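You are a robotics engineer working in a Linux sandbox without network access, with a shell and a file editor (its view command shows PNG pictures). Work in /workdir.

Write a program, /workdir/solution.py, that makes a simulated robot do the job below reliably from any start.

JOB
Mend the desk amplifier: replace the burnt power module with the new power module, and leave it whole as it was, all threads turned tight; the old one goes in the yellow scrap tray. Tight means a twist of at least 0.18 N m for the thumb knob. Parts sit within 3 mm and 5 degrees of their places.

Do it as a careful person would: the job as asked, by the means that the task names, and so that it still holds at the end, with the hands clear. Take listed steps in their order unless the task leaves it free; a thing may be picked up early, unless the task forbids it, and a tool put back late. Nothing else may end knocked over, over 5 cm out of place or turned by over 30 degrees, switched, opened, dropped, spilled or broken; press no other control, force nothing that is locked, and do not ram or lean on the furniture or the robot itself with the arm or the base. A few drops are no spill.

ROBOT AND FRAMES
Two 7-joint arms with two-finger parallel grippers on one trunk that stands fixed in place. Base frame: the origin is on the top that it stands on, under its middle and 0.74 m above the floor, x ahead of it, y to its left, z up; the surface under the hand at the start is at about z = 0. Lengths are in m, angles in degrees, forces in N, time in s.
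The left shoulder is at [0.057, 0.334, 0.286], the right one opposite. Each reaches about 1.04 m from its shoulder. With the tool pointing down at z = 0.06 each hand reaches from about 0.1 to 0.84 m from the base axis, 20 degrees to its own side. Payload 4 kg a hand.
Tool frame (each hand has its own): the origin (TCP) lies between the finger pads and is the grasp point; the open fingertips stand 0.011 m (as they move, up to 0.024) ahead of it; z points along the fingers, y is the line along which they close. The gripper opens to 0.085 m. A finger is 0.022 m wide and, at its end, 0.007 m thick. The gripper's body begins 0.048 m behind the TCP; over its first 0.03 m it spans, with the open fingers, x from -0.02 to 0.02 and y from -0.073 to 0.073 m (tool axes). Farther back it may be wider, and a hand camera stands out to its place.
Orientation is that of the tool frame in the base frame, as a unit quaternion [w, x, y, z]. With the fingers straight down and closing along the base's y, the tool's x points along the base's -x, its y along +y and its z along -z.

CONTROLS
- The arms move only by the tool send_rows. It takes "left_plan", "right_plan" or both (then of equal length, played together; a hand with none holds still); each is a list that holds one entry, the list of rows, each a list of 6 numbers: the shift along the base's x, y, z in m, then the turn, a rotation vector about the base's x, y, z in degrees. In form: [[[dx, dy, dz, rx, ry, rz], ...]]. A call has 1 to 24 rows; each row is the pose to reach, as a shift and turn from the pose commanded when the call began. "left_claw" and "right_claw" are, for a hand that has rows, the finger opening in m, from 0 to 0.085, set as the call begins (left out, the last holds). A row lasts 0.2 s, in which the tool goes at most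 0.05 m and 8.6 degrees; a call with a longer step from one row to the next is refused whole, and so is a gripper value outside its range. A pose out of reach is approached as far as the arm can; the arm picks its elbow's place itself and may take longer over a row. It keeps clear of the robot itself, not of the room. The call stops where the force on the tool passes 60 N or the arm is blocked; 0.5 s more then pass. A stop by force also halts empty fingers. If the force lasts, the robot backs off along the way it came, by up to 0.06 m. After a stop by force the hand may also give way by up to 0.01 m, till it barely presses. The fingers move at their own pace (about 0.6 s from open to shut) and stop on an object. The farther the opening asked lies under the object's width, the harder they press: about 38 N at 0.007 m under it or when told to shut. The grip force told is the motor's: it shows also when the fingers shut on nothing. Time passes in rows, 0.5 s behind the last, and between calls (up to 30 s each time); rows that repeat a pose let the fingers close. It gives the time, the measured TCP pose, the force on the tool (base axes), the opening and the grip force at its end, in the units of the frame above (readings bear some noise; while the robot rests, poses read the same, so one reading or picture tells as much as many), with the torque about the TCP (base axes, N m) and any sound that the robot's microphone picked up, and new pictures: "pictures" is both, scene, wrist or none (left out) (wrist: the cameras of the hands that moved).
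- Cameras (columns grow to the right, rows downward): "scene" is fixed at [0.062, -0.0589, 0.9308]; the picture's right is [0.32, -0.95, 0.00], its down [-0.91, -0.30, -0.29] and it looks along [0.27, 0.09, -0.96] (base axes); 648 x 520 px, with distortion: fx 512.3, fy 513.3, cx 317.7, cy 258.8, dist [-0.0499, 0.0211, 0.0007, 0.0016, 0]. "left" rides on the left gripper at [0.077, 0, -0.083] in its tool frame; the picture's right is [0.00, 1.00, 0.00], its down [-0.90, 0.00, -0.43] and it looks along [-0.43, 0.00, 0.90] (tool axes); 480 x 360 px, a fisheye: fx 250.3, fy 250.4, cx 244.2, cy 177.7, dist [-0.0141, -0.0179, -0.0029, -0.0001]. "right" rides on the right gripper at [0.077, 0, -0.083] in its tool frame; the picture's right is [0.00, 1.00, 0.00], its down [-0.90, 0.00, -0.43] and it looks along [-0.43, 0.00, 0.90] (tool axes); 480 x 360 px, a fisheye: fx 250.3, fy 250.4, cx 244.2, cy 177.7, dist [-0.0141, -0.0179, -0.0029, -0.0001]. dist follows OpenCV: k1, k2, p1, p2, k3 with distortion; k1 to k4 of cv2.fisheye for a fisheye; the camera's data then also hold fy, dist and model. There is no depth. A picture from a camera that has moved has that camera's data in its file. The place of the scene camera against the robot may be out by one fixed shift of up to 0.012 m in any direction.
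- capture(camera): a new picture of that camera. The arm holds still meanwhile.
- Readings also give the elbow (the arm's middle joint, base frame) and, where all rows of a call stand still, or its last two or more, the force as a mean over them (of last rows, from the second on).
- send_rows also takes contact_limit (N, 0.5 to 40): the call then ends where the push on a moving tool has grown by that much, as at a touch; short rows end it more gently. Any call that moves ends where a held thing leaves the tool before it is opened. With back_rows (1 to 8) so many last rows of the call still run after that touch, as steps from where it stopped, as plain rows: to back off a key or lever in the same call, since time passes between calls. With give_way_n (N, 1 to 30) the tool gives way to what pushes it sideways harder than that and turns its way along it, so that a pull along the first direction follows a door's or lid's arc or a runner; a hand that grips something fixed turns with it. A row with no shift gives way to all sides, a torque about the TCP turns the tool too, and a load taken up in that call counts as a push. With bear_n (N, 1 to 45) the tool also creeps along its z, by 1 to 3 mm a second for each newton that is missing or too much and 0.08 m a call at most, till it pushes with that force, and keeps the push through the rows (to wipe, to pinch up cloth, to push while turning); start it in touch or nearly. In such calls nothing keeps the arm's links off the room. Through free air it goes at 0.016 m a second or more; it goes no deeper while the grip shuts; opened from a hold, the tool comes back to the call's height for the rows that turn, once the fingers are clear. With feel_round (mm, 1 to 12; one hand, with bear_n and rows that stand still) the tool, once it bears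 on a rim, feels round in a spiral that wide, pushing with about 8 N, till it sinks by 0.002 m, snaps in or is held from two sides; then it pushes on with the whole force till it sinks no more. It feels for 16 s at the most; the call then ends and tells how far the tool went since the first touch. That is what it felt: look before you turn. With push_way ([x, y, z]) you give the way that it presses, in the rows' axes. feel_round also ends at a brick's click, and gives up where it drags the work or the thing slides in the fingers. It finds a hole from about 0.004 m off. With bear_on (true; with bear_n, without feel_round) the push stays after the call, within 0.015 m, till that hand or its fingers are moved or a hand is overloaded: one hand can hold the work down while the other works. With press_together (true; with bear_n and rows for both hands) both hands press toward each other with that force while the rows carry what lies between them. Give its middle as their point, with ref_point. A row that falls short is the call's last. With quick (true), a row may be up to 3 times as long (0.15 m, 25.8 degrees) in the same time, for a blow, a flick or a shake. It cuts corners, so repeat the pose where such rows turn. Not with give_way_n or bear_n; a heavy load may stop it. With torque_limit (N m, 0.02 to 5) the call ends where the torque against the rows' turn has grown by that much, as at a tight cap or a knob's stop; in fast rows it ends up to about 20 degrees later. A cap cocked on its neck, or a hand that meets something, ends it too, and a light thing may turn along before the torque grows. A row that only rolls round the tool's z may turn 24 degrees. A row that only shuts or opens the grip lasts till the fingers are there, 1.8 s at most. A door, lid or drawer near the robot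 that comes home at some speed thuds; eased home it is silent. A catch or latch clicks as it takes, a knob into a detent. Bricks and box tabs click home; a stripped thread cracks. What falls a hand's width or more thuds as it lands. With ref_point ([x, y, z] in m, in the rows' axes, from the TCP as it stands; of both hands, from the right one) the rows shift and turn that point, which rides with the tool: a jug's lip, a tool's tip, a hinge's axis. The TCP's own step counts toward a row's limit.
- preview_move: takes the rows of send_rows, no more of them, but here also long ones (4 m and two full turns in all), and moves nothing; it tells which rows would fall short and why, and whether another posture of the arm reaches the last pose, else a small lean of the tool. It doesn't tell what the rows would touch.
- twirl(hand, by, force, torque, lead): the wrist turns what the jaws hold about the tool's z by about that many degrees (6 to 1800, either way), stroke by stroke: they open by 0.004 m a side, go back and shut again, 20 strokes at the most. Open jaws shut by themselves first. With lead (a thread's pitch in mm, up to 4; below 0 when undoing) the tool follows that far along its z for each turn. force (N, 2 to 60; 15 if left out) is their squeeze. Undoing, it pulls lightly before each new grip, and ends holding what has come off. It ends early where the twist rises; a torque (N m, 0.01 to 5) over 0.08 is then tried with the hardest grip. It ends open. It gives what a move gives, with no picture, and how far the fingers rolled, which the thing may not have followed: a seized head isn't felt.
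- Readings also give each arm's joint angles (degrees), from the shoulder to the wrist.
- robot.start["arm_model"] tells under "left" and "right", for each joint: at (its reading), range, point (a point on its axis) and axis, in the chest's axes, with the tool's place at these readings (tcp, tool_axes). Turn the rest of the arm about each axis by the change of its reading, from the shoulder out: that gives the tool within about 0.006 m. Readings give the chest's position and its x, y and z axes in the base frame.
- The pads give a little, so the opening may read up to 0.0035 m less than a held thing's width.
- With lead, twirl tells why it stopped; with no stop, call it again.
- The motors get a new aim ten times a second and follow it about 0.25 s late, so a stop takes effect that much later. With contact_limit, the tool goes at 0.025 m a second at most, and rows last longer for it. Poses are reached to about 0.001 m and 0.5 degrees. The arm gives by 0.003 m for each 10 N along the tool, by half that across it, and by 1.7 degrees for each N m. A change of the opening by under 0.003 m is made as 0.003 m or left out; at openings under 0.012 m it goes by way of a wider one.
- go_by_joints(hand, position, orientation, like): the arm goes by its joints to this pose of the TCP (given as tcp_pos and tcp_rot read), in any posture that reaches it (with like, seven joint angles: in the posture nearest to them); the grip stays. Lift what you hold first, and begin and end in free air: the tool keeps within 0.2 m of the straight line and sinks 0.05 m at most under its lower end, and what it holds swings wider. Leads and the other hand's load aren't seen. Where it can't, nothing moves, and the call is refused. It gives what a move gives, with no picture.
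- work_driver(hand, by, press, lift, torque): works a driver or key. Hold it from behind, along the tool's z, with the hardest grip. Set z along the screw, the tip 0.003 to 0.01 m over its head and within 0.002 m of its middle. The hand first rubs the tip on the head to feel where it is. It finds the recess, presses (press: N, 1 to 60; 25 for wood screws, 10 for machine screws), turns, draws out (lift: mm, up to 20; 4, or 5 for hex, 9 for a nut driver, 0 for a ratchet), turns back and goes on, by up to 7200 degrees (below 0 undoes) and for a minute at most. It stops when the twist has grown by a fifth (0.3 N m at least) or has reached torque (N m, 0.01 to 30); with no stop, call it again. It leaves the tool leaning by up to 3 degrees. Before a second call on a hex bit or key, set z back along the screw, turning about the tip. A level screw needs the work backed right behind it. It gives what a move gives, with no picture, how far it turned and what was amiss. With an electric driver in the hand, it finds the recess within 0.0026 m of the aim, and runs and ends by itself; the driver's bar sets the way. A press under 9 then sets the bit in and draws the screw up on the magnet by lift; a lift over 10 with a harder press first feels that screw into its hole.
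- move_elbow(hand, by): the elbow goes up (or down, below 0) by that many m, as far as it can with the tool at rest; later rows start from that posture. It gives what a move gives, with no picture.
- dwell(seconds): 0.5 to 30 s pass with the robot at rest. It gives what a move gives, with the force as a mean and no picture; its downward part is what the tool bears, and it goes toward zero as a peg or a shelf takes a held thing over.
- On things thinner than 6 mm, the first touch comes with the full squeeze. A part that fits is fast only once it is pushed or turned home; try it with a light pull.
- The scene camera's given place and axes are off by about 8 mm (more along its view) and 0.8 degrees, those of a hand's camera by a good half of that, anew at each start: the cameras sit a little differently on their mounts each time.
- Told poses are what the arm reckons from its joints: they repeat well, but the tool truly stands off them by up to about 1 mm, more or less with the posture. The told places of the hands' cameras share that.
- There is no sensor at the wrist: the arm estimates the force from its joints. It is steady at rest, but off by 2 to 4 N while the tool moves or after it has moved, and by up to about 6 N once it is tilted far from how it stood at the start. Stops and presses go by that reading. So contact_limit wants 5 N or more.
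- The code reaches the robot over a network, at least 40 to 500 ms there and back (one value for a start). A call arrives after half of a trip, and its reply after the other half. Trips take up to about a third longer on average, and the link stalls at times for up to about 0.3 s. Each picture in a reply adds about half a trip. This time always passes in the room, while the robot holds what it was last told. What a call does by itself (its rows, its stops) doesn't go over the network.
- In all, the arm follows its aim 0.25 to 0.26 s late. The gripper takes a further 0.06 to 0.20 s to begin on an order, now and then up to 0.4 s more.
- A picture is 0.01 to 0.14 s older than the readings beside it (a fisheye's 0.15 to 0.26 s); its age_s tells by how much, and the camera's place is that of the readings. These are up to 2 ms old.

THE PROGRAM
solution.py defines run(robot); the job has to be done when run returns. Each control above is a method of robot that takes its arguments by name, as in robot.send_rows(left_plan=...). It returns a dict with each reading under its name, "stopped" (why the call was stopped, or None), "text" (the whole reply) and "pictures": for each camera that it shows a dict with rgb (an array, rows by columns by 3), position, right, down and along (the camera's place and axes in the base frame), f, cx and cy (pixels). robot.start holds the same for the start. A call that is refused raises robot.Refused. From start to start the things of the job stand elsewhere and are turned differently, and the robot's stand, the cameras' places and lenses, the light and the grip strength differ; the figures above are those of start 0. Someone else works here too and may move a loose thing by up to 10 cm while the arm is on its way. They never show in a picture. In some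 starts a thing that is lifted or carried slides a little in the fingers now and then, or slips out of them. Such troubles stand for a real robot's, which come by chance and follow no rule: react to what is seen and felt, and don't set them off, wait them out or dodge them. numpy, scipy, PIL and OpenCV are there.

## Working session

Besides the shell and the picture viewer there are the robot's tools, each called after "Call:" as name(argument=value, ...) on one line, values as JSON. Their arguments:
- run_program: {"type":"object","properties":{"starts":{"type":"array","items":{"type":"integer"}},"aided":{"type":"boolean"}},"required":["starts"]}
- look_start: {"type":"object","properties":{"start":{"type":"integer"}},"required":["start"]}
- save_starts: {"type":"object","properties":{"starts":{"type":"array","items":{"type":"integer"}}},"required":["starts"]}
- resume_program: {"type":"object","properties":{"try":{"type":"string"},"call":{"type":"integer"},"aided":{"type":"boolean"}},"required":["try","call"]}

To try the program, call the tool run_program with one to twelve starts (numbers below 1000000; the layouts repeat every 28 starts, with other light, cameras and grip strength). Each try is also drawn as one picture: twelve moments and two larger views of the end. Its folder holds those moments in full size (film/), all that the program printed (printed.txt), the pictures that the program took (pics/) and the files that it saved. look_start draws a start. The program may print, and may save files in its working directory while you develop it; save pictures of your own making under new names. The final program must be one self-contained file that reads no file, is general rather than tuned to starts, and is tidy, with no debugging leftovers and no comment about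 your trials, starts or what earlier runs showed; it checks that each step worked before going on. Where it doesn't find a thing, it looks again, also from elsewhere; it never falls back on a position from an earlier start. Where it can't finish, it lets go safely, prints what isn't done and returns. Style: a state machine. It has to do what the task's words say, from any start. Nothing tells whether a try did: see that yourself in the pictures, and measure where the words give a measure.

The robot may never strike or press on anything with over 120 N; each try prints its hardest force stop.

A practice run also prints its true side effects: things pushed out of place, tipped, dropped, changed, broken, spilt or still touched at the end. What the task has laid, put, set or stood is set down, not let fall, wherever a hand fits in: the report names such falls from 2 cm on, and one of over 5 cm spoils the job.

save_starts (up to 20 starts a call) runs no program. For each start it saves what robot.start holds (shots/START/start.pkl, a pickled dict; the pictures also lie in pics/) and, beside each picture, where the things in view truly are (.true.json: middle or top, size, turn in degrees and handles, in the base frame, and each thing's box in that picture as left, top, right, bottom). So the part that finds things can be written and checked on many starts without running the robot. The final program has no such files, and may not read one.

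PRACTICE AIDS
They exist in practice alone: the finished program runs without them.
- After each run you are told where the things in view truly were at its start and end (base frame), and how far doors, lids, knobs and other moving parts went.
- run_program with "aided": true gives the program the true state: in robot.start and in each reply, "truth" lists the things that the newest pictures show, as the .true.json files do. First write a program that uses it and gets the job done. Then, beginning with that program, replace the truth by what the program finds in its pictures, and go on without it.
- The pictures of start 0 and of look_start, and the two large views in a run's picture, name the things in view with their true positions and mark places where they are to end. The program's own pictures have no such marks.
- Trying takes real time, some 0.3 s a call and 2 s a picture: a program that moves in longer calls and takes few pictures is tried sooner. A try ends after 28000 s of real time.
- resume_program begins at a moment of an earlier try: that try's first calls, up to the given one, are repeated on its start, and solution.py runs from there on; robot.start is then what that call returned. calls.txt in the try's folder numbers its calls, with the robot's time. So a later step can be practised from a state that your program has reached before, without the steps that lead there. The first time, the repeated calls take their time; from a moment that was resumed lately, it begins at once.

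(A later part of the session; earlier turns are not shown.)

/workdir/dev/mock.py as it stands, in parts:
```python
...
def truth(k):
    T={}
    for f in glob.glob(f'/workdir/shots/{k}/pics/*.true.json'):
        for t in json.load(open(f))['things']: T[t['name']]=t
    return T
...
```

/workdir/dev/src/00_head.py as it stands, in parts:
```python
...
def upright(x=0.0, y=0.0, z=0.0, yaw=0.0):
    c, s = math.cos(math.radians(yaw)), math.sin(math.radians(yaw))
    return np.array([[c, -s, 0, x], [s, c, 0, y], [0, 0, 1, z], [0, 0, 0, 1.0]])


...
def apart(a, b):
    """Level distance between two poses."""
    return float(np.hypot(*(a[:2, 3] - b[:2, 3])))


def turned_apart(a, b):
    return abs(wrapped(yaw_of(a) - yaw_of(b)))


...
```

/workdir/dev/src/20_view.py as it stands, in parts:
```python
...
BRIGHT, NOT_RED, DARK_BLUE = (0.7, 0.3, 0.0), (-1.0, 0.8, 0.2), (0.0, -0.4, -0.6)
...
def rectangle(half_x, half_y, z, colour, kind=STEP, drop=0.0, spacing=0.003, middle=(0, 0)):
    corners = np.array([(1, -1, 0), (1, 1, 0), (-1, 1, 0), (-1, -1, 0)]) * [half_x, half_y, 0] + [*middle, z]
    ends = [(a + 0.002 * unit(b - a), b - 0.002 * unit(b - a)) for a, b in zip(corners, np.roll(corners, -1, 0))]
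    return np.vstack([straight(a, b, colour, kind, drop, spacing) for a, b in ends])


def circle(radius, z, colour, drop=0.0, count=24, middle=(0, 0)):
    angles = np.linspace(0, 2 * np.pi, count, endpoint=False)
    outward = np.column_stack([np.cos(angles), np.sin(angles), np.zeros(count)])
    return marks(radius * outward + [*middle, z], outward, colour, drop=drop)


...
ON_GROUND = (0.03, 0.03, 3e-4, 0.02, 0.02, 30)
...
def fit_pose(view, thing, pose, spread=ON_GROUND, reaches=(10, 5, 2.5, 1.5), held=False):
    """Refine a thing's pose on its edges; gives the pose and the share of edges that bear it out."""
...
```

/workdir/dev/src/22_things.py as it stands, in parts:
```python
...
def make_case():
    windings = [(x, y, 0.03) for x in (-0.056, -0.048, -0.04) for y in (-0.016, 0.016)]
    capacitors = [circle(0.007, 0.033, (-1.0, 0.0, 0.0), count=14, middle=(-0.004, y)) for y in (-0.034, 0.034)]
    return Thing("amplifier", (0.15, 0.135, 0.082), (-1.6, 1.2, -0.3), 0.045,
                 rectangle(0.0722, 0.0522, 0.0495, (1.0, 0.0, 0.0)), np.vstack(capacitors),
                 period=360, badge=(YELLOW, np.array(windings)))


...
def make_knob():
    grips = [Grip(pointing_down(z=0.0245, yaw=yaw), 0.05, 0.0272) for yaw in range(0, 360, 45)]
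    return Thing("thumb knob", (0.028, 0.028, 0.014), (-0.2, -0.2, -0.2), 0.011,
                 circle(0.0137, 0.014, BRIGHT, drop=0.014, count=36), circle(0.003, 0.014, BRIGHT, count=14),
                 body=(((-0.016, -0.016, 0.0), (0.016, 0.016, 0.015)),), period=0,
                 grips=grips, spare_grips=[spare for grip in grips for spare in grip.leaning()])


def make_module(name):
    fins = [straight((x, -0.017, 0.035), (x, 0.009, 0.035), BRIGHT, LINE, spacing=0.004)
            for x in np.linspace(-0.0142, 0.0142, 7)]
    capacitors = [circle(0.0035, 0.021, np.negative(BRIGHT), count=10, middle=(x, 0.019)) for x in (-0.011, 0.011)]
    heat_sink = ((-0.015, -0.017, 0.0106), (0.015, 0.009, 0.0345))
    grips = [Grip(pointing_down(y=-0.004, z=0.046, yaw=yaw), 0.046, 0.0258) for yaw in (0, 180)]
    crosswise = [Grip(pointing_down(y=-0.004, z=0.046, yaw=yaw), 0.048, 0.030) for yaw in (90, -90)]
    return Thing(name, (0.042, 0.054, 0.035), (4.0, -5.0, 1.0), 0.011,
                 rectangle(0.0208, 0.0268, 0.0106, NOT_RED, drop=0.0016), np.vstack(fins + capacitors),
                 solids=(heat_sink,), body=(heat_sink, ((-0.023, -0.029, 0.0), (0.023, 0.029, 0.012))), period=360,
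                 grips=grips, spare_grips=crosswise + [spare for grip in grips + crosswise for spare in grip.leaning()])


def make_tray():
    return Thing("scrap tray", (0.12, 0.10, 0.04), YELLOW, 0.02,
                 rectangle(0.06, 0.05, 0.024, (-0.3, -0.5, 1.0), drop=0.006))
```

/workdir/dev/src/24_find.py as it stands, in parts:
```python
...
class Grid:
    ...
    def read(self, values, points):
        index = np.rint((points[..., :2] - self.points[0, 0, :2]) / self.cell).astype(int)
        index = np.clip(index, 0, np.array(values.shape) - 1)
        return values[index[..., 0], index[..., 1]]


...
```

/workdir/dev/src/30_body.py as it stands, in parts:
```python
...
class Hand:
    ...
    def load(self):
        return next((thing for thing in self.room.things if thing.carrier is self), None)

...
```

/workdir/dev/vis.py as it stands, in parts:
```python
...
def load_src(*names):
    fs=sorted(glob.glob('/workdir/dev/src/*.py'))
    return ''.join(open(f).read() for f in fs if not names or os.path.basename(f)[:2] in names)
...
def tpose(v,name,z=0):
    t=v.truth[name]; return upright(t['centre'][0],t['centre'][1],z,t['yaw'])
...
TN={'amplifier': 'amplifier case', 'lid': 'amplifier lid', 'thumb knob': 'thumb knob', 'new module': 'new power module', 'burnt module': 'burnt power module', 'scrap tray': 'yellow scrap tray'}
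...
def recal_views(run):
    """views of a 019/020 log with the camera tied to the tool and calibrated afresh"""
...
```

```bash
cd /workdir && cat > dev/sub.py <<'EOF'
def sub(f,a,b,n=1):
    f='/workdir/dev/'+f if f.endswith('.py') and not f[0].isdigit() else [p for p in __import__('glob').glob('/workdir/dev/src/%s*.py'%f)][0]
    s=open(f).read(); assert s.count(a)>=1,(f,a); open(f,'w').write(s.replace(a,b) if n==0 else s.replace(a,b,n))
EOF
python3 - <<'EOF'
exec(open('/workdir/dev/sub.py').read())
sub('22','circle(0.007, 0.033,','circle(0.0065, 0.0325,')
sub('22','rectangle(0.0722, 0.0522, 0.0495,','rectangle(0.0718, 0.0518, 0.0493,')
sub('22','circle(0.0137, 0.014, BRIGHT, drop=0.014, count=36)','circle(0.0139, 0.014, BRIGHT, drop=0.0092, count=36)')
sub('22','rectangle(0.0208, 0.0268, 0.0106, NOT_RED, drop=0.0016)','rectangle(0.021, 0.027, 0.01, NOT_RED, drop=0.0007)')
sub('22','circle(0.0035, 0.021,','circle(0.0032, 0.021,')
sub('22','rectangle(0.06, 0.05, 0.024, (-0.3, -0.5, 1.0), drop=0.006)','rectangle(0.0597, 0.0497, 0.024, (-0.3, -0.5, 1.0), drop=0.0045)')
EOF
cat > tmp/bench1.py <<'EOF'
exec(open('/workdir/dev/vis.py').read())
import sys
cases={}
for s in (1,3,5,6,8,9,10,12,14,11,16,21):
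    for v in recal_views('020_start%d'%s):
        if v.tag=='SURVEY' or (s==21 and v.call>198): continue
        T=v.things
        for n,t in T.items():
            if t.carrier is v.hand or TN[n] not in v.truth or (n=='amplifier' and T['lid'].carrier is t) or (n not in('lid','burnt module') and t.carrier is not None): continue
            if n=='burnt module' and t.carrier is T['amplifier'] and T['lid'].carrier is not None: continue
            tr=v.truth[TN[n]]; g=tpose(v,TN[n],tr['foot_top_z'][0])
            if apart(v.tool,g)>0.06 or (n=='amplifier' and v.hand.load is T['lid'] and v.tag=='LID_OFF') or (n=='thumb knob' and v.hand.load is not None): continue
            cases.setdefault(n,[]).append((v,g,s))
for n,c in cases.items():
    for v,g,s in c: v.rgb=v.rgb.astype(np.uint8)
pickle.dump(cases,open('/workdir/tmp/cases.pkl','wb'))
EOF
python3 tmp/bench1.py; cat > tmp/bench2.py <<'EOF'
exec(open('/workdir/dev/vis.py').read())
cases=pickle.load(open('/workdir/tmp/cases.pkl','rb'))
MK={'amplifier':make_case,'lid':make_lid,'thumb knob':make_knob,'scrap tray':make_tray,'new module':lambda:make_module('m'),'burnt module':lambda:make_module('m')}
def trial(n,colour=None,plans=((10,5,2.5,1.5),),amp=0.003):
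    t=MK[n]()
    if colour: t.outline[:,6:9]=colour
    rng=np.random.default_rng(0); bad=0; S=[]; N=0
    for v,g,s in cases[n][:90]:
        u8=v.rgb; v.rgb=u8.astype(np.float32)
        ref,sr=max((fit_pose(v,t,g@upright(dx,dy),ON_GROUND,(3,2.5,1.5)) for dx,dy in((0,0),(.002,.002),(-.002,.002),(.002,-.002),(-.002,-.002))),key=lambda f:f[1]); S.append(sr)
        for k in range(3):
            g2=ref@upright(*rng.normal(0,amp,2),0,rng.normal(0,amp*600))
            p,sp=max((fit_pose(v,t,g2,ON_GROUND,r) for r in plans),key=lambda f:f[1]); N+=1
            bad+=apart(p,ref)>0.0008 or (t.period and turned_apart(p,ref)>1)
        v.rgb=u8
    print(n,colour,plans,'bad %d/%d'%(bad,N),'support min %.2f p5 %.2f mean %.2f'%(min(S),np.percentile(S,5),np.mean(S)))
if __name__=='__main__':
    for c in (None,(1,0,-0.6),(1.0,0.0,-0.3),(1,0,-0.85)): trial('lid',c)
    for n in MK:
        if n!='lid': trial(n)
        trial(n,None,((10,5,2.5,1.5),(4,2.5,1.5)))
EOF
time python3 tmp/bench2.py
```

```text
lid None ((10, 5, 2.5, 1.5),) bad 16/270 support min 0.78 p5 0.86 mean 0.96
lid (1, 0, -0.6) ((10, 5, 2.5, 1.5),) bad 6/270 support min 0.83 p5 0.94 mean 0.98
lid (1.0, 0.0, -0.3) ((10, 5, 2.5, 1.5),) bad 10/270 support min 0.80 p5 0.91 mean 0.97
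lid (1, 0, -0.85) ((10, 5, 2.5, 1.5),) bad 2/270 support min 0.88 p5 0.96 mean 0.99
amplifier None ((10, 5, 2.5, 1.5),) bad 5/270 support min 0.88 p5 0.95 mean 0.99
amplifier None ((10, 5, 2.5, 1.5), (4, 2.5, 1.5)) bad 5/270 support min 0.88 p5 0.95 mean 0.99
lid None ((10, 5, 2.5, 1.5), (4, 2.5, 1.5)) bad 14/270 support min 0.78 p5 0.86 mean 0.96
thumb knob None ((10, 5, 2.5, 1.5),) bad 3/105 support min 0.88 p5 0.93 mean 0.99
thumb knob None ((10, 5, 2.5, 1.5), (4, 2.5, 1.5)) bad 3/105 support min 0.88 p5 0.93 mean 0.99
scrap tray None ((10, 5, 2.5, 1.5),) bad 1/129 support min 0.86 p5 0.86 mean 0.94
scrap tray None ((10, 5, 2.5, 1.5), (4, 2.5, 1.5)) bad 1/129 support min 0.86 p5 0.86 mean 0.94
new module None ((10, 5, 2.5, 1.5),) bad 5/108 support min 0.85 p5 0.89 mean 0.95
new module None ((10, 5, 2.5, 1.5), (4, 2.5, 1.5)) bad 5/108 support min 0.85 p5 0.89 mean 0.95
burnt module None ((10, 5, 2.5, 1.5),) bad 13/174 support min 0.50 p5 0.52 mean 0.80
burnt module None ((10, 5, 2.5, 1.5), (4, 2.5, 1.5)) bad 8/174 support min 0.50 p5 0.52 mean 0.80
real	0m47.170s
user	0m47.237s
sys	0m0.124s
```

```bash
cd /workdir && ls dev dev/src runs | head -80 && wc -l dev/src/* && cat dev/src/00_head.py dev/src/10_arm.py
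```

```text
dev:
build.sh
cam0.py
e1.py
e2.py
kin0.py
lib0.py
mock.py
mont.py
recorder.py
slides.py
src
sub.py
t1.py
t2.py
t_plan.py
vis.py

dev/src:
00_head.py
10_arm.py
20_view.py
22_things.py
24_find.py
30_body.py
40_bench.py
50_job.py

runs:
003_start21
004_start0
005_start0
006_start0
007_start0
008_start0
009_start0
010_start0
011_start0
012_start0
013_start0
014_start0
015_start0
016_start0
017_start0
018_start13
018_start2
018_start21
018_start25
018_start4
018_start7
019_start21
019_start25
019_start26
020_start1
020_start10
020_start11
020_start12
020_start14
020_start16
020_start21
020_start3
020_start5
020_start6
020_start8
020_start9
  101 dev/src/00_head.py
  160 dev/src/10_arm.py
  198 dev/src/20_view.py
  133 dev/src/22_things.py
  143 dev/src/24_find.py
  252 dev/src/30_body.py
  292 dev/src/40_bench.py
  228 dev/src/50_job.py
 1507 total
"""Mend the desk amplifier: swap its burnt power module for the new one.

The job runs as a state machine (class Job): knob off, lid off, old module into
the tray, new module in, lid on, knob tight, hands clear.  Things are found with
the hand cameras, every move is checked against a model of the room, and every
step is verified before the next one begins.

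Lengths are in metres and angles in degrees.  A pose is a 4 x 4 matrix in the
base frame; a thing's own frame stands upright under the middle of its foot.
"""
import math
from dataclasses import dataclass, field
from enum import Enum

import cv2
import numpy as np
from scipy.spatial.transform import Rotation

HANDS = ("left", "right")


class Trouble(Exception):
    """A step did not come out as it should."""


class Refusal(Trouble):
    """The robot would not carry out a call."""


class Moved(Trouble):
    """A thing was found away from where the hand was heading."""


# ---------------------------------------------------------------- geometry

FACE_DOWN = np.diag([-1.0, 1.0, -1.0, 1.0])


def upright(x=0.0, y=0.0, z=0.0, yaw=0.0):
    c, s = math.cos(math.radians(yaw)), math.sin(math.radians(yaw))
    return np.array([[c, -s, 0, x], [s, c, 0, y], [0, 0, 1, z], [0, 0, 0, 1.0]])


def pointing_down(x=0.0, y=0.0, z=0.0, yaw=0.0):
    return upright(x, y, z, yaw) @ FACE_DOWN


def frame(position, axes):
    pose = np.eye(4)
    pose[:3, :3], pose[:3, 3] = axes, position
    return pose


def twist(step):
    """The pose for three shifts and a rotation vector."""
    return frame(step[:3], Rotation.from_rotvec(step[3:], degrees=True).as_matrix())


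def raised(pose, height):
    return upright(z=height) @ pose


def inverse(pose):
    return frame(-pose[:3, :3].T @ pose[:3, 3], pose[:3, :3].T)


def placed(pose, points):
    return np.asarray(points) @ pose[:3, :3].T + pose[:3, 3]


def yaw_of(pose):
    return math.degrees(math.atan2(-pose[0, 1], pose[1, 1]))


def wrapped(angle, period=360.0):
    return (angle + period / 2) % period - period / 2


def apart(a, b):
    """Level distance between two poses."""
    return float(np.hypot(*(a[:2, 3] - b[:2, 3])))


def turned_apart(a, b):
    return abs(wrapped(yaw_of(a) - yaw_of(b)))


def levelled(pose, height):
    return upright(*pose[:2, 3], height, yaw_of(pose))


def unit(vectors):
    return vectors / np.maximum(np.linalg.norm(vectors, axis=-1, keepdims=True), 1e-12)


def fingertip_lead(opening):
    """How far the fingertips stand ahead of the TCP."""
    return float(np.interp(opening, [0.015, 0.028, 0.05, 0.075, 0.085],
                           [0.0242, 0.0225, 0.020, 0.0136, 0.011]))


# ---------------------------------------------------------------- arms and room

class Arm:
    """Kinematics of one arm, for many postures at a time."""

    def __init__(self, start, hand):
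        model = start["arm_model"][hand]
        chest = frame(start["chest position"], np.array(start["chest axes"]).T)
        self.rest = np.array(model["at"])
        self.low, self.high = np.array(model["range"]).T
        self.points = placed(chest, model["point"])
        self.axes = unit(np.array(model["axis"]) @ chest[:3, :3].T)
        tool_axes = Rotation.from_matrix(np.array(model["tool_axes"]).T).as_matrix()
        self.tool = chest @ frame(model["tcp"], tool_axes)
        joints, axes, tool = (part[0] for part in self.chain(np.zeros(7)))
        self.signs = np.sign(axes[np.arange(7), [2, 1, 2, 1, 2, 1, 2]])
        self.shoulder = np.array([*joints[0, :2], joints[1, 2]])
        self.upper, self.fore, self.wrist = np.diff([*joints[[1, 3, 5], 2], tool[2, 3]])
        self.upright_axes = tool[:3, :3]

    def chain(self, postures):
        """Joint places, joint axes and tool poses."""
        turns = np.radians(np.atleast_2d(postures) - self.rest)
        count = len(turns)
        turned, moved = np.tile(np.eye(3), (count, 1, 1)), np.zeros((count, 3))
        joints, axes = np.empty((count, 7, 3)), np.empty((count, 7, 3))
        for i, (point, axis) in enumerate(zip(self.points, self.axes)):
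            joints[:, i], axes[:, i] = turned @ point + moved, turned @ axis
            turned = turned @ Rotation.from_rotvec(turns[:, i, None] * axis).as_matrix()
            moved = joints[:, i] - turned @ point
        tools = np.tile(np.eye(4), (count, 1, 1))
        tools[:, :3, :3], tools[:, :3, 3] = turned, moved
        return joints, axes, tools @ self.tool

    def nearer(self, postures, goals):
        """One least-motion step toward the goal poses, and how far off they were."""
        joints, axes, tools = self.chain(postures)
        spin = goals[:, :3, :3] @ tools[:, :3, :3].transpose(0, 2, 1)
        error = np.hstack([goals[:, :3, 3] - tools[:, :3, 3], Rotation.from_matrix(spin).as_rotvec()])
        jacobian = np.concatenate([np.cross(axes, tools[:, None, :3, 3] - joints), axes], axis=2)
        step = error[:, None] @ np.linalg.pinv(jacobian, rcond=1e-3)
        return postures + np.degrees(step[:, 0]), np.linalg.norm(error, axis=1)

    def solve(self, goals, swivels):
        """Postures for tool poses with the elbow swung aside by the swivels; NaN where there is none."""
        goals = np.broadcast_to(goals, (len(swivels), 4, 4))
        reach = goals[:, :3, 3] - self.wrist * goals[:, :3, 2] - self.shoulder
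        span = np.clip(np.linalg.norm(reach, axis=1, keepdims=True), 0.2, self.upper + self.fore - 0.01)
        ahead = unit(reach)
        aside = unit(np.cross([0, 0, 1], ahead))
        swing = np.radians(swivels)[:, None]
        out = np.cos(swing) * np.cross(ahead, aside) + np.sin(swing) * aside
        along = (self.upper ** 2 - self.fore ** 2 + span ** 2) / (2 * span)
        elbow = along * ahead + np.sqrt(self.upper ** 2 - along ** 2) * out
        upper, fore = unit(elbow), unit(span * ahead - elbow)
        hinge = unit(np.cross(upper, fore))
        at_shoulder = np.stack([np.cross(hinge, upper), hinge, upper], axis=2)
        at_elbow = np.stack([np.cross(hinge, fore), hinge, fore], axis=2)
        at_wrist = at_elbow.transpose(0, 2, 1) @ goals[:, :3, :3] @ self.upright_axes.T
        bend = np.arccos(np.clip(np.sum(upper * fore, axis=1), -1, 1))
        postures = np.degrees(np.column_stack([self._roll_bend_roll(at_shoulder), bend,
                                               self._roll_bend_roll(at_wrist)])) * self.signs
        for _ in range(4):
            postures, miss = self.nearer(postures, goals)
        postures = wrapped(postures)
        postures[(miss > 5e-4) | (self.slack(postures) < 0)] = np.nan
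        return postures

    @staticmethod
    def _roll_bend_roll(axes):
        return np.column_stack([np.arctan2(axes[:, 1, 2], axes[:, 0, 2]),
                                np.arccos(np.clip(axes[:, 2, 2], -1, 1)),
                                np.arctan2(axes[:, 2, 1], -axes[:, 2, 0])])

    def slack(self, postures):
        """Degrees left to the nearest joint limit."""
        return np.minimum(postures - self.low, self.high - postures).min(axis=-1)

    def parked(self):
        """Leaning back with the hand held high, out of the other arm's way."""
        side = np.sign(self.shoulder[1])
        return np.array([-2.0 * side, -25, 0, 70, 0, 70, 0]) * self.signs

    def balls(self, postures, opening, load=None):
        """Centres and radii of balls that cover the arm; the first nine cover foot and upper arm."""
        joints, axes, tools = self.chain(postures)
        shoulder, elbow, wrist = joints[:, 1], joints[:, 3], joints[:, 5]
        links = [(np.broadcast_to([*self.shoulder[:2], z], elbow.shape), 0.047)
                 for z in (0.05, 0.09, 0.13, 0.17, 0.22)]
        links += [(shoulder + t * (elbow - shoulder), r) for t, r in
                  ((0, 0.062), (0.2, 0.052), (0.4, 0.05), (0.6, 0.05), (0.8, 0.055), (1, 0.07))]
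        links += [(elbow + t * (wrist - elbow), r) for t, r in
                  ((0.25, 0.055), (0.45, 0.047), (0.65, 0.042), (0.82, 0.045), (1, 0.055))]
        hand = self._hand_balls(opening)
        if load is not None:
            hand = np.vstack([hand, load])
        in_base = hand[:, :3] @ tools[:, :3, :3].transpose(0, 2, 1) + tools[:, None, :3, 3]
        centres = np.concatenate([np.stack([centre for centre, _ in links], axis=1), in_base], axis=1)
        return centres, np.concatenate([[radius for _, radius in links], hand[:, 3]])

    @staticmethod
    def _hand_balls(opening):
        half, tip = opening / 2, fingertip_lead(opening)
        balls = [(0, 0, z, 0.041) for z in (-0.25, -0.2, -0.16, -0.12)]
        balls += [(0.082, 0, -0.095, 0.022), (0.045, 0, -0.11, 0.022), (-0.04, 0, -0.11, 0.027)]
        for side in (-1, 1):
            balls += [(0.055, side * 0.025, -0.16, 0.025), (0, side * 0.02, -0.08, 0.03),
                      (0, side * 0.053, tip - 0.102, 0.018), (0, side * (half + 0.019), tip - 0.056, 0.015)]
            for x in (-0.006, 0.006):
                balls += [(x, side * (half + 0.003), tip - 0.005, 0.005),
                          (x, side * (half + 0.006), tip - 0.027, 0.007)]
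        return np.array(balls)


def box_distance(points, pose, size):
    """Signed distance from a box that stands at this pose."""
    half = np.array(size) / 2
    beyond = np.abs(placed(inverse(pose), points) - [0, 0, half[2]]) - half
    return np.linalg.norm(np.maximum(beyond, 0), axis=-1) + np.minimum(beyond.max(axis=-1), 0)


class Room:
    """What an arm must keep clear of: the stand, walls close beside it, the other arm and the things."""

    SIDE_WALL, BACK_WALL = 0.45, -0.35
    PLATE, PLATE_SIZE = upright(x=-0.028, z=0.088), (0.196, 0.05, 0.022)
    MAST = (((0, 0, 0), (0, 0, 0.05), 0.048),
            ((0, 0, 0.1), (-0.155, 0, 0.75), 0.027),
            ((-0.155, 0, 0.75), (-0.12, 0, 0.9), 0.06))
    CLUTTER_HEIGHT, CLUTTER_SLOPE = 0.27, 0.3

    def __init__(self, things):
        self.things = things
        self.open_ground = None

    def standing(self, but=()):
        """The things whose own place on the table is known."""
        left_out = [thing.base for thing in but]
        return [thing for thing in self.things if thing.carrier is None and not thing.lost and thing not in left_out]

    def clearances(self, centres, radii, other_arm, touching=()):
        """Per posture the gap to: left wall, right wall, stand and arms, table and things, unknown clutter."""
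        far, size = centres[:, 9:], radii[9:]
        x, y, z = np.moveaxis(far, 2, 0)
        stand = [x - self.BACK_WALL, box_distance(far, self.PLATE, self.PLATE_SIZE)]
        for a, b, radius in self.MAST:
            way = np.subtract(b, a)
            share = np.clip((far - a) @ way / (way @ way), 0, 1)
            stand.append(np.linalg.norm(far - a - share[..., None] * way, axis=2) - radius)
        stand.append((np.linalg.norm(far[:, :, None] - other_arm[0], axis=3) - other_arm[1]).min(axis=2))
        own = (np.linalg.norm(far[:, :, None] - centres[:, None, :8], axis=3) - radii[:8]).min(axis=2)
        stand.append(own)
        things = [z + 0.01] + [box_distance(far, thing.pose, thing.size) for thing in self.standing(touching)]
        clutter = z - self.CLUTTER_HEIGHT
        if self.open_ground is not None:
            clutter = np.maximum(clutter, GROUND.read(self.open_ground, far) + self.CLUTTER_SLOPE * z)
        gaps = (self.SIDE_WALL - y, self.SIDE_WALL + y, np.min(stand, axis=0), np.min(things, axis=0), clutter)
        return np.stack([(gap - size).min(axis=1) for gap in gaps], axis=1)
```

```bash
cd /workdir && cat dev/src/20_view.py dev/src/22_things.py
```

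```text
# ---------------------------------------------------------------- seeing

def hidden_by(eye, points, pose, boxes):
    """Which points a box (low corner, high corner, in the pose's frame) hides from the eye."""
    back = inverse(pose)
    start = placed(back, eye)
    ray = placed(back, points) - start
    ray[np.abs(ray) < 1e-9] = 1e-9
    hidden = np.zeros(len(ray), bool)
    for low, high in boxes:
        a, b = (low - start) / ray, (high - start) / ray
        enter, leave = np.minimum(a, b).max(axis=1), np.maximum(a, b).min(axis=1)
        hidden |= (enter < leave) & (enter < 0.995) & (leave > 0)
    return hidden


class View:
    """A picture from a hand's fisheye camera."""

    def __init__(self, picture, hand):
        self.hand, self.tool = hand, hand.pose
        self.rgb = np.asarray(picture["rgb"], np.float32)
        self.told = frame(picture["position"], np.column_stack([picture[k] for k in ("right", "down", "along")]))
        self.focal = np.array([picture["f"], picture["fy"]])
        self.centre = np.array([picture["cx"], picture["cy"]])
        self.bend = picture["dist"]
        half, tip = hand.opening / 2, fingertip_lead(hand.opening)
        self.gripper = [((-0.04, -0.06, -0.2), (0.028, 0.06, -0.048))]
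        for side in (-1, 1):
            for x, inner, outer, front in ((0.014, -0.003, 0.011, 0.002), (0.02, -0.001, 0.02, -0.025),
                                           (0.022, -0.001, 0.075 - half, -0.04)):
                near, far = sorted((side * (half + inner), side * (half + outer)))
                self.gripper.append(((-x, near, -0.08), (x, far, tip + front)))
        self.load = None if hand.load is None else (hand.load.pose, hand.load.body)

    @property
    def camera(self):
        return self.told @ self.hand.mount

    def pixels(self, points, camera=None):
        x, y, z = placed(inverse(self.camera if camera is None else camera), points).T
        off_axis = np.maximum(np.hypot(x, y), 1e-9)
        angle = np.arctan2(off_axis, z)
        radius = angle * (1 + sum(k * angle ** (2 * n + 2) for n, k in enumerate(self.bend)))
        return self.centre + self.focal * np.column_stack([x, y]) * (radius / off_axis)[:, None]

    def shows(self, points, past_load=False):
        """Which points are in the picture and not behind the gripper or what it holds."""
        camera, spots = self.camera, self.pixels(points)
        height, width = self.rgb.shape[:2]
        seen = np.all((spots > 4) & (spots < [width - 5, height - 5]), axis=1)
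        seen &= unit(points - camera[:3, 3]) @ camera[:3, 2] > math.cos(math.radians(56))
        seen &= ~hidden_by(camera[:3, 3], points, self.tool, self.gripper)
        if self.load is not None and not past_load:
            seen &= ~hidden_by(camera[:3, 3], points, *self.load)
        return seen

    def colours(self, spots):
        """Colours at a two-dimensional array of picture places."""
        return cv2.remap(self.rgb, spots.astype(np.float32), None, cv2.INTER_CUBIC, borderMode=cv2.BORDER_REPLICATE)


STEP, LINE = 0, 1
BRIGHT, NOT_RED, DARK_BLUE = (0.7, 0.3, 0.0), (-1.0, 0.8, 0.2), (0.0, -0.4, -0.6)


def marks(points, outward, colour, kind=STEP, drop=0.0):
    """Rows that describe an edge: where it runs, and that this mix of colours rises outward or peaks on it.

    With a drop the edge is that of a wall so high: seen from outside, the wall's foot makes the outline.
    """
    points = np.asarray(points, float)
    rest = np.broadcast_to([*colour, kind, drop], (len(points), 5))
    return np.hstack([points, np.broadcast_to(outward, points.shape), rest])


def straight(a, b, colour, kind=STEP, drop=0.0, spacing=0.003):
    """An edge from a to b; outward is to its right, seen from above."""
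    way = np.subtract(b, a)
    count = max(2, round(np.linalg.norm(way) / spacing))
    points = a + way * np.linspace(0.5 / count, 1 - 0.5 / count, count)[:, None]
    return marks(points, unit(np.cross(way, [0, 0, 1])), colour, kind, drop)


def rectangle(half_x, half_y, z, colour, kind=STEP, drop=0.0, spacing=0.003, middle=(0, 0)):
    corners = np.array([(1, -1, 0), (1, 1, 0), (-1, 1, 0), (-1, -1, 0)]) * [half_x, half_y, 0] + [*middle, z]
    ends = [(a + 0.002 * unit(b - a), b - 0.002 * unit(b - a)) for a, b in zip(corners, np.roll(corners, -1, 0))]
    return np.vstack([straight(a, b, colour, kind, drop, spacing) for a, b in ends])


def circle(radius, z, colour, drop=0.0, count=24, middle=(0, 0)):
    angles = np.linspace(0, 2 * np.pi, count, endpoint=False)
    outward = np.column_stack([np.cos(angles), np.sin(angles), np.zeros(count)])
    return marks(radius * outward + [*middle, z], outward, colour, drop=drop)


@dataclass
class Match:
    """Edge points of a thing, and where a picture shows them."""
    view: View
    points: np.ndarray
    spots: np.ndarray
    normals: np.ndarray
    expected: int

    def misses(self, pose, camera=None):
        return np.sum((self.view.pixels(placed(pose, self.points), camera) - self.spots) * self.normals, axis=1)

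    def support(self, pose):
        """The share of the edge points in view that lie where the pose puts them."""
        return np.sum(np.abs(self.misses(pose)) < 0.9) / max(self.expected, 12)


def match_edges(view, edges, solids, pose, reach, held=False):
    """Search the picture across each edge, up to reach pixels from where the pose puts it."""
    eye = view.camera[:3, 3]
    points, outward = edges[:, :3].copy(), edges[:, 3:6]
    facing = np.sum((placed(inverse(pose), eye) - points) * outward, axis=1) > 0
    points[:, 2] -= edges[:, 10] * facing
    world = placed(pose, points)
    seen = view.shows(world, held) & ~hidden_by(eye, world, pose, solids)
    edges, points, outward, world = edges[seen], points[seen], outward[seen], world[seen]
    if not len(points):
        return Match(view, points, np.zeros((0, 2)), np.zeros((0, 2)), 0)
    spots = view.pixels(world)
    along = unit(view.pixels(placed(pose, points + 5e-4 * np.cross([0, 0, 1], outward))) - spots)
    normals = along[:, ::-1] * [1, -1]
    normals *= np.sign(np.sum((view.pixels(placed(pose, points + 5e-4 * outward)) - spots) * normals, axis=1))[:, None]
    taps = np.arange(-3.5, 3.6, 0.5)
    offsets = np.arange(-reach - 4, reach + 4.1, 0.5)
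    across = spots[:, None] + offsets[:, None] * normals[:, None]
    colours = sum(view.colours(across + shift * along[:, None]) for shift in (-1.2, 0, 1.2)) / 3
    windows = np.lib.stride_tricks.sliding_window_view(np.einsum("nkc,nc->nk", colours, edges[:, 6:9]), len(taps), 1)
    bell = np.exp(-taps ** 2 / 2)
    step, line = taps * bell, (1 - taps ** 2) * bell
    line -= line.mean()
    kernels = np.array([2 * kernel / np.abs(kernel).sum() for kernel in (step, line)])
    response = np.einsum("nkt,nt->nk", windows, kernels[edges[:, 9].astype(int)])
    offsets = offsets[len(taps) // 2 + 1:-(len(taps) // 2 + 1)]
    before, middle, after = response[:, :-2], response[:, 1:-1], response[:, 2:]
    peaks = np.where((middle > before) & (middle >= after), middle, 0) * np.exp(-(offsets / reach) ** 2)
    pick = np.arange(len(points)), peaks.argmax(axis=1)
    found = (peaks[pick] > 0) & (middle[pick] > 1.5 + 0.025 * colours.mean(axis=(1, 2)))
    curve = np.minimum(before[pick] - 2 * middle[pick] + after[pick], -1e-6)
    offset = offsets[pick[1]] + 0.25 * (before[pick] - after[pick]) / curve
    return Match(view, points[found], (spots + offset[:, None] * normals)[found], normals[found], len(points))


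def solve_robustly(misses, spread, scale, guess=None):
    """Parameters that bring the misses (pixels) to zero; they are expected within spread of zero."""
    spread = np.asarray(spread, float)
    units = np.zeros(len(spread)) if guess is None else guess / spread
    now = misses(units * spread)
    slopes = np.column_stack([(misses((units + 1e-3 * row) * spread) - now) * 1e3 for row in np.eye(len(spread))])
    base = now - slopes @ units
    for width in scale * np.array([8, 4, 2, 1, 1, 1]):
        weights = 1 / (1 + ((base + slopes @ units) / width) ** 2) ** 2
        weighted = slopes.T * weights
        units = np.linalg.solve(weighted @ slopes + np.eye(len(spread)), -weighted @ base)
    return units * spread


ON_GROUND = (0.03, 0.03, 3e-4, 0.02, 0.02, 30)
ROUGHLY_ON_GROUND = (0.03, 0.03, 0.008, 0.6, 0.6, 30)


def fit_pose(view, thing, pose, spread=ON_GROUND, reaches=(10, 5, 2.5, 1.5), held=False):
    """Refine a thing's pose on its edges; gives the pose and the share of edges that bear it out."""
    step = np.zeros(6)
    for reach in reaches:
        edges = thing.outline if reach > 3 else thing.edges
        match = match_edges(view, edges, thing.solids, pose @ twist(step), reach, held)
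        step = solve_robustly(lambda trial: match.misses(pose @ twist(trial)), spread, 0.4 * reach, step)
    return pose @ twist(step), match.support(pose @ twist(step))


def fit_mount(stations, thing, poses):
    """How the camera truly sits, from groups of views between which the hand only turned about its axis."""
    hand = stations[0][0].hand
    spread = [0.006] * 3 + [0.6] * 3 + [0.02, 0.02, 5e-4, 0.2, 0.2, 10] * len(stations)
    matches = []
    for number, (views, pose) in enumerate(zip(stations, poses)):
        for view in views:
            own = fit_pose(view, thing, pose, ROUGHLY_ON_GROUND, (14, 8, 4, 2.5))[0]
            matches.append((number, match_edges(view, thing.edges, thing.solids, own, 1.5)))

    def misses(values):
        mount = hand.mount @ twist(values[:6])
        moved = [pose @ twist(step) for pose, step in zip(poses, values[6:].reshape(-1, 6))]
        return np.concatenate([match.misses(moved[number], match.view.told @ mount) for number, match in matches])

    values = None
    for scale in (6, 1.5, 0.7):
        values = solve_robustly(misses, spread, scale, values)
    support = np.sum(np.abs(misses(values)) < 0.9) / max(sum(match.expected for _, match in matches), 12)
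    return hand.mount @ twist(values[:6]), support


# ---------------------------------------------------------------- the things

@dataclass(eq=False)
class Grip:
    """The tool's pose in a thing's own frame, and the finger opening before and in the hold."""
    pose: np.ndarray
    opening: float
    width: float

    def leaning(self):
        """The same hold with the hand leant either way, for cramped places."""
        return [Grip(self.pose @ twist([0, 0, 0, 0, lean, 0]), self.opening, self.width) for lean in (-14, 14)]


@dataclass(eq=False)
class Thing:
    """What a thing looks like, how it is held, and where it is."""
    name: str
    size: tuple                 # of the box that the arms keep out of
    tint: tuple                 # mix of log colours that is 0 on the table and 1 or more on the thing
    level: float                # height at which that colour shows
    outline: np.ndarray
    details: np.ndarray = field(default_factory=lambda: np.zeros((0, 11)))
    solids: tuple = ()          # boxes that can hide its own edges
    body: tuple = ()            # boxes that hide what lies behind it
    period: float = 180         # the least turn after which it looks the same; 0 if it is round
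    badge: tuple = None         # a tint and points that bear it, to tell one end from the other
    grips: list = ()            # holds that serve for fitting it
    spare_grips: list = ()      # holds that only serve for shifting it
    hover: float = 0.095        # the height of its foot at which it is carried
    stand_off: float = 0.0      # how far a hand that holds it must draw back to see beneath it
    carrier: object = None      # the thing or hand that it moves with
    offset: np.ndarray = field(default_factory=upright)     # its pose on the carrier, or else in the base frame
    lost: bool = True

    @property
    def edges(self):
        return np.vstack([self.outline, self.details])

    @property
    def pose(self):
        return self.offset if self.carrier is None else self.carrier.pose @ self.offset

    @property
    def base(self):
        return self.carrier if isinstance(self.carrier, Thing) else self

    def put(self, offset, carrier=None):
        self.offset, self.carrier, self.lost = offset, carrier, False

    def seen_at(self, pose, whole=True):
        """Take over a measured pose, with the turn nearest to the former one among those that look alike.

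        Only a view of the whole thing can tell one end from the other.
        """
        period = self.period if whole else min(self.period, 180)
        turn = wrapped(yaw_of(self.pose) - yaw_of(pose))
        pose = pose @ upright(yaw=period * round(turn / period) if period else turn)
        self.lost = False
        self.base.put(pose if self.carrier is None else pose @ inverse(self.offset))

    def lift(self, pose=None):
        """How far it has to rise from this pose, or from where it is, to be carried."""
        return self.hover - (self.pose if pose is None else pose)[2, 3]

    def footprint(self):
        """Points spread over its foot."""
        x, y = (np.linspace(-side / 2, side / 2, 2 + int(side / 0.015)) for side in self.size[:2])
        return np.stack(np.meshgrid(x, y, [0.0]), axis=-1).reshape(-1, 3)

    def balls(self, pose):
        """Balls along the rim of its foot."""
        half = np.array(self.size[:2]) / 2 - 0.005
        rim = rectangle(*half, 0.005, BRIGHT, spacing=0.015)[:, :3]
        corners = np.array([(1, 1, 0), (1, -1, 0), (-1, 1, 0), (-1, -1, 0)]) * [*half, 0] + [0, 0, 0.005]
        centres = placed(pose, np.vstack([rim, corners]))
        return np.column_stack([centres, np.full(len(centres), 0.005)])


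YELLOW = (0.0, 1.4, -1.4)
LID_SEAT = upright(z=0.042)
KNOB_SEAT = upright(z=0.068)
THREAD_START = upright(z=0.0735)
MODULE_SEAT = upright(x=0.040, z=0.007)
TRAY_FLOOR = 0.004


def make_case():
    windings = [(x, y, 0.03) for x in (-0.056, -0.048, -0.04) for y in (-0.016, 0.016)]
    capacitors = [circle(0.0065, 0.0325, (-1.0, 0.0, 0.0), count=14, middle=(-0.004, y)) for y in (-0.034, 0.034)]
    return Thing("amplifier", (0.15, 0.135, 0.082), (-1.6, 1.2, -0.3), 0.045,
                 rectangle(0.0718, 0.0518, 0.0493, (1.0, 0.0, 0.0)), np.vstack(capacitors),
                 period=360, badge=(YELLOW, np.array(windings)))


def make_lid():
    vents = [straight((side * 0.038, y, 0.0101), (side * 0.064, y, 0.0101), DARK_BLUE, LINE, spacing=0.006)
             for side in (-1, 1) for y in np.linspace(-0.036, 0.036, 10)]
    ridge = ((-0.026, -0.045, 0.0095), (0.026, 0.045, 0.026))
    grips = [Grip(pointing_down(z=0.0355, yaw=yaw), 0.075, 0.052) for yaw in (90, -90)]
    return Thing("lid", (0.15, 0.11, 0.026), (-2.3, -0.3, 1.7), 0.013,
                 rectangle(0.075, 0.055, 0.0095, BRIGHT, drop=0.003), np.vstack(vents),
                 solids=(ridge,), body=(ridge, ((-0.078, -0.058, 0.0), (0.078, 0.058, 0.012))),
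                 grips=grips, spare_grips=[spare for grip in grips for spare in grip.leaning()],
                 hover=0.12, stand_off=0.055)


def make_knob():
    grips = [Grip(pointing_down(z=0.0245, yaw=yaw), 0.05, 0.0272) for yaw in range(0, 360, 45)]
    return Thing("thumb knob", (0.028, 0.028, 0.014), (-0.2, -0.2, -0.2), 0.011,
                 circle(0.0139, 0.014, BRIGHT, drop=0.0092, count=36), circle(0.003, 0.014, BRIGHT, count=14),
                 body=(((-0.016, -0.016, 0.0), (0.016, 0.016, 0.015)),), period=0,
                 grips=grips, spare_grips=[spare for grip in grips for spare in grip.leaning()])


def make_module(name):
    fins = [straight((x, -0.017, 0.035), (x, 0.009, 0.035), BRIGHT, LINE, spacing=0.004)
            for x in np.linspace(-0.0142, 0.0142, 7)]
    capacitors = [circle(0.0032, 0.021, np.negative(BRIGHT), count=10, middle=(x, 0.019)) for x in (-0.011, 0.011)]
    heat_sink = ((-0.015, -0.017, 0.0106), (0.015, 0.009, 0.0345))
    grips = [Grip(pointing_down(y=-0.004, z=0.046, yaw=yaw), 0.046, 0.0258) for yaw in (0, 180)]
    crosswise = [Grip(pointing_down(y=-0.004, z=0.046, yaw=yaw), 0.048, 0.030) for yaw in (90, -90)]
    return Thing(name, (0.042, 0.054, 0.035), (4.0, -5.0, 1.0), 0.011,
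                 rectangle(0.021, 0.027, 0.01, NOT_RED, drop=0.0007), np.vstack(fins + capacitors),
                 solids=(heat_sink,), body=(heat_sink, ((-0.023, -0.029, 0.0), (0.023, 0.029, 0.012))), period=360,
                 grips=grips, spare_grips=crosswise + [spare for grip in grips + crosswise for spare in grip.leaning()])


def make_tray():
    return Thing("scrap tray", (0.12, 0.10, 0.04), YELLOW, 0.02,
                 rectangle(0.0597, 0.0497, 0.024, (-0.3, -0.5, 1.0), drop=0.0045))
```

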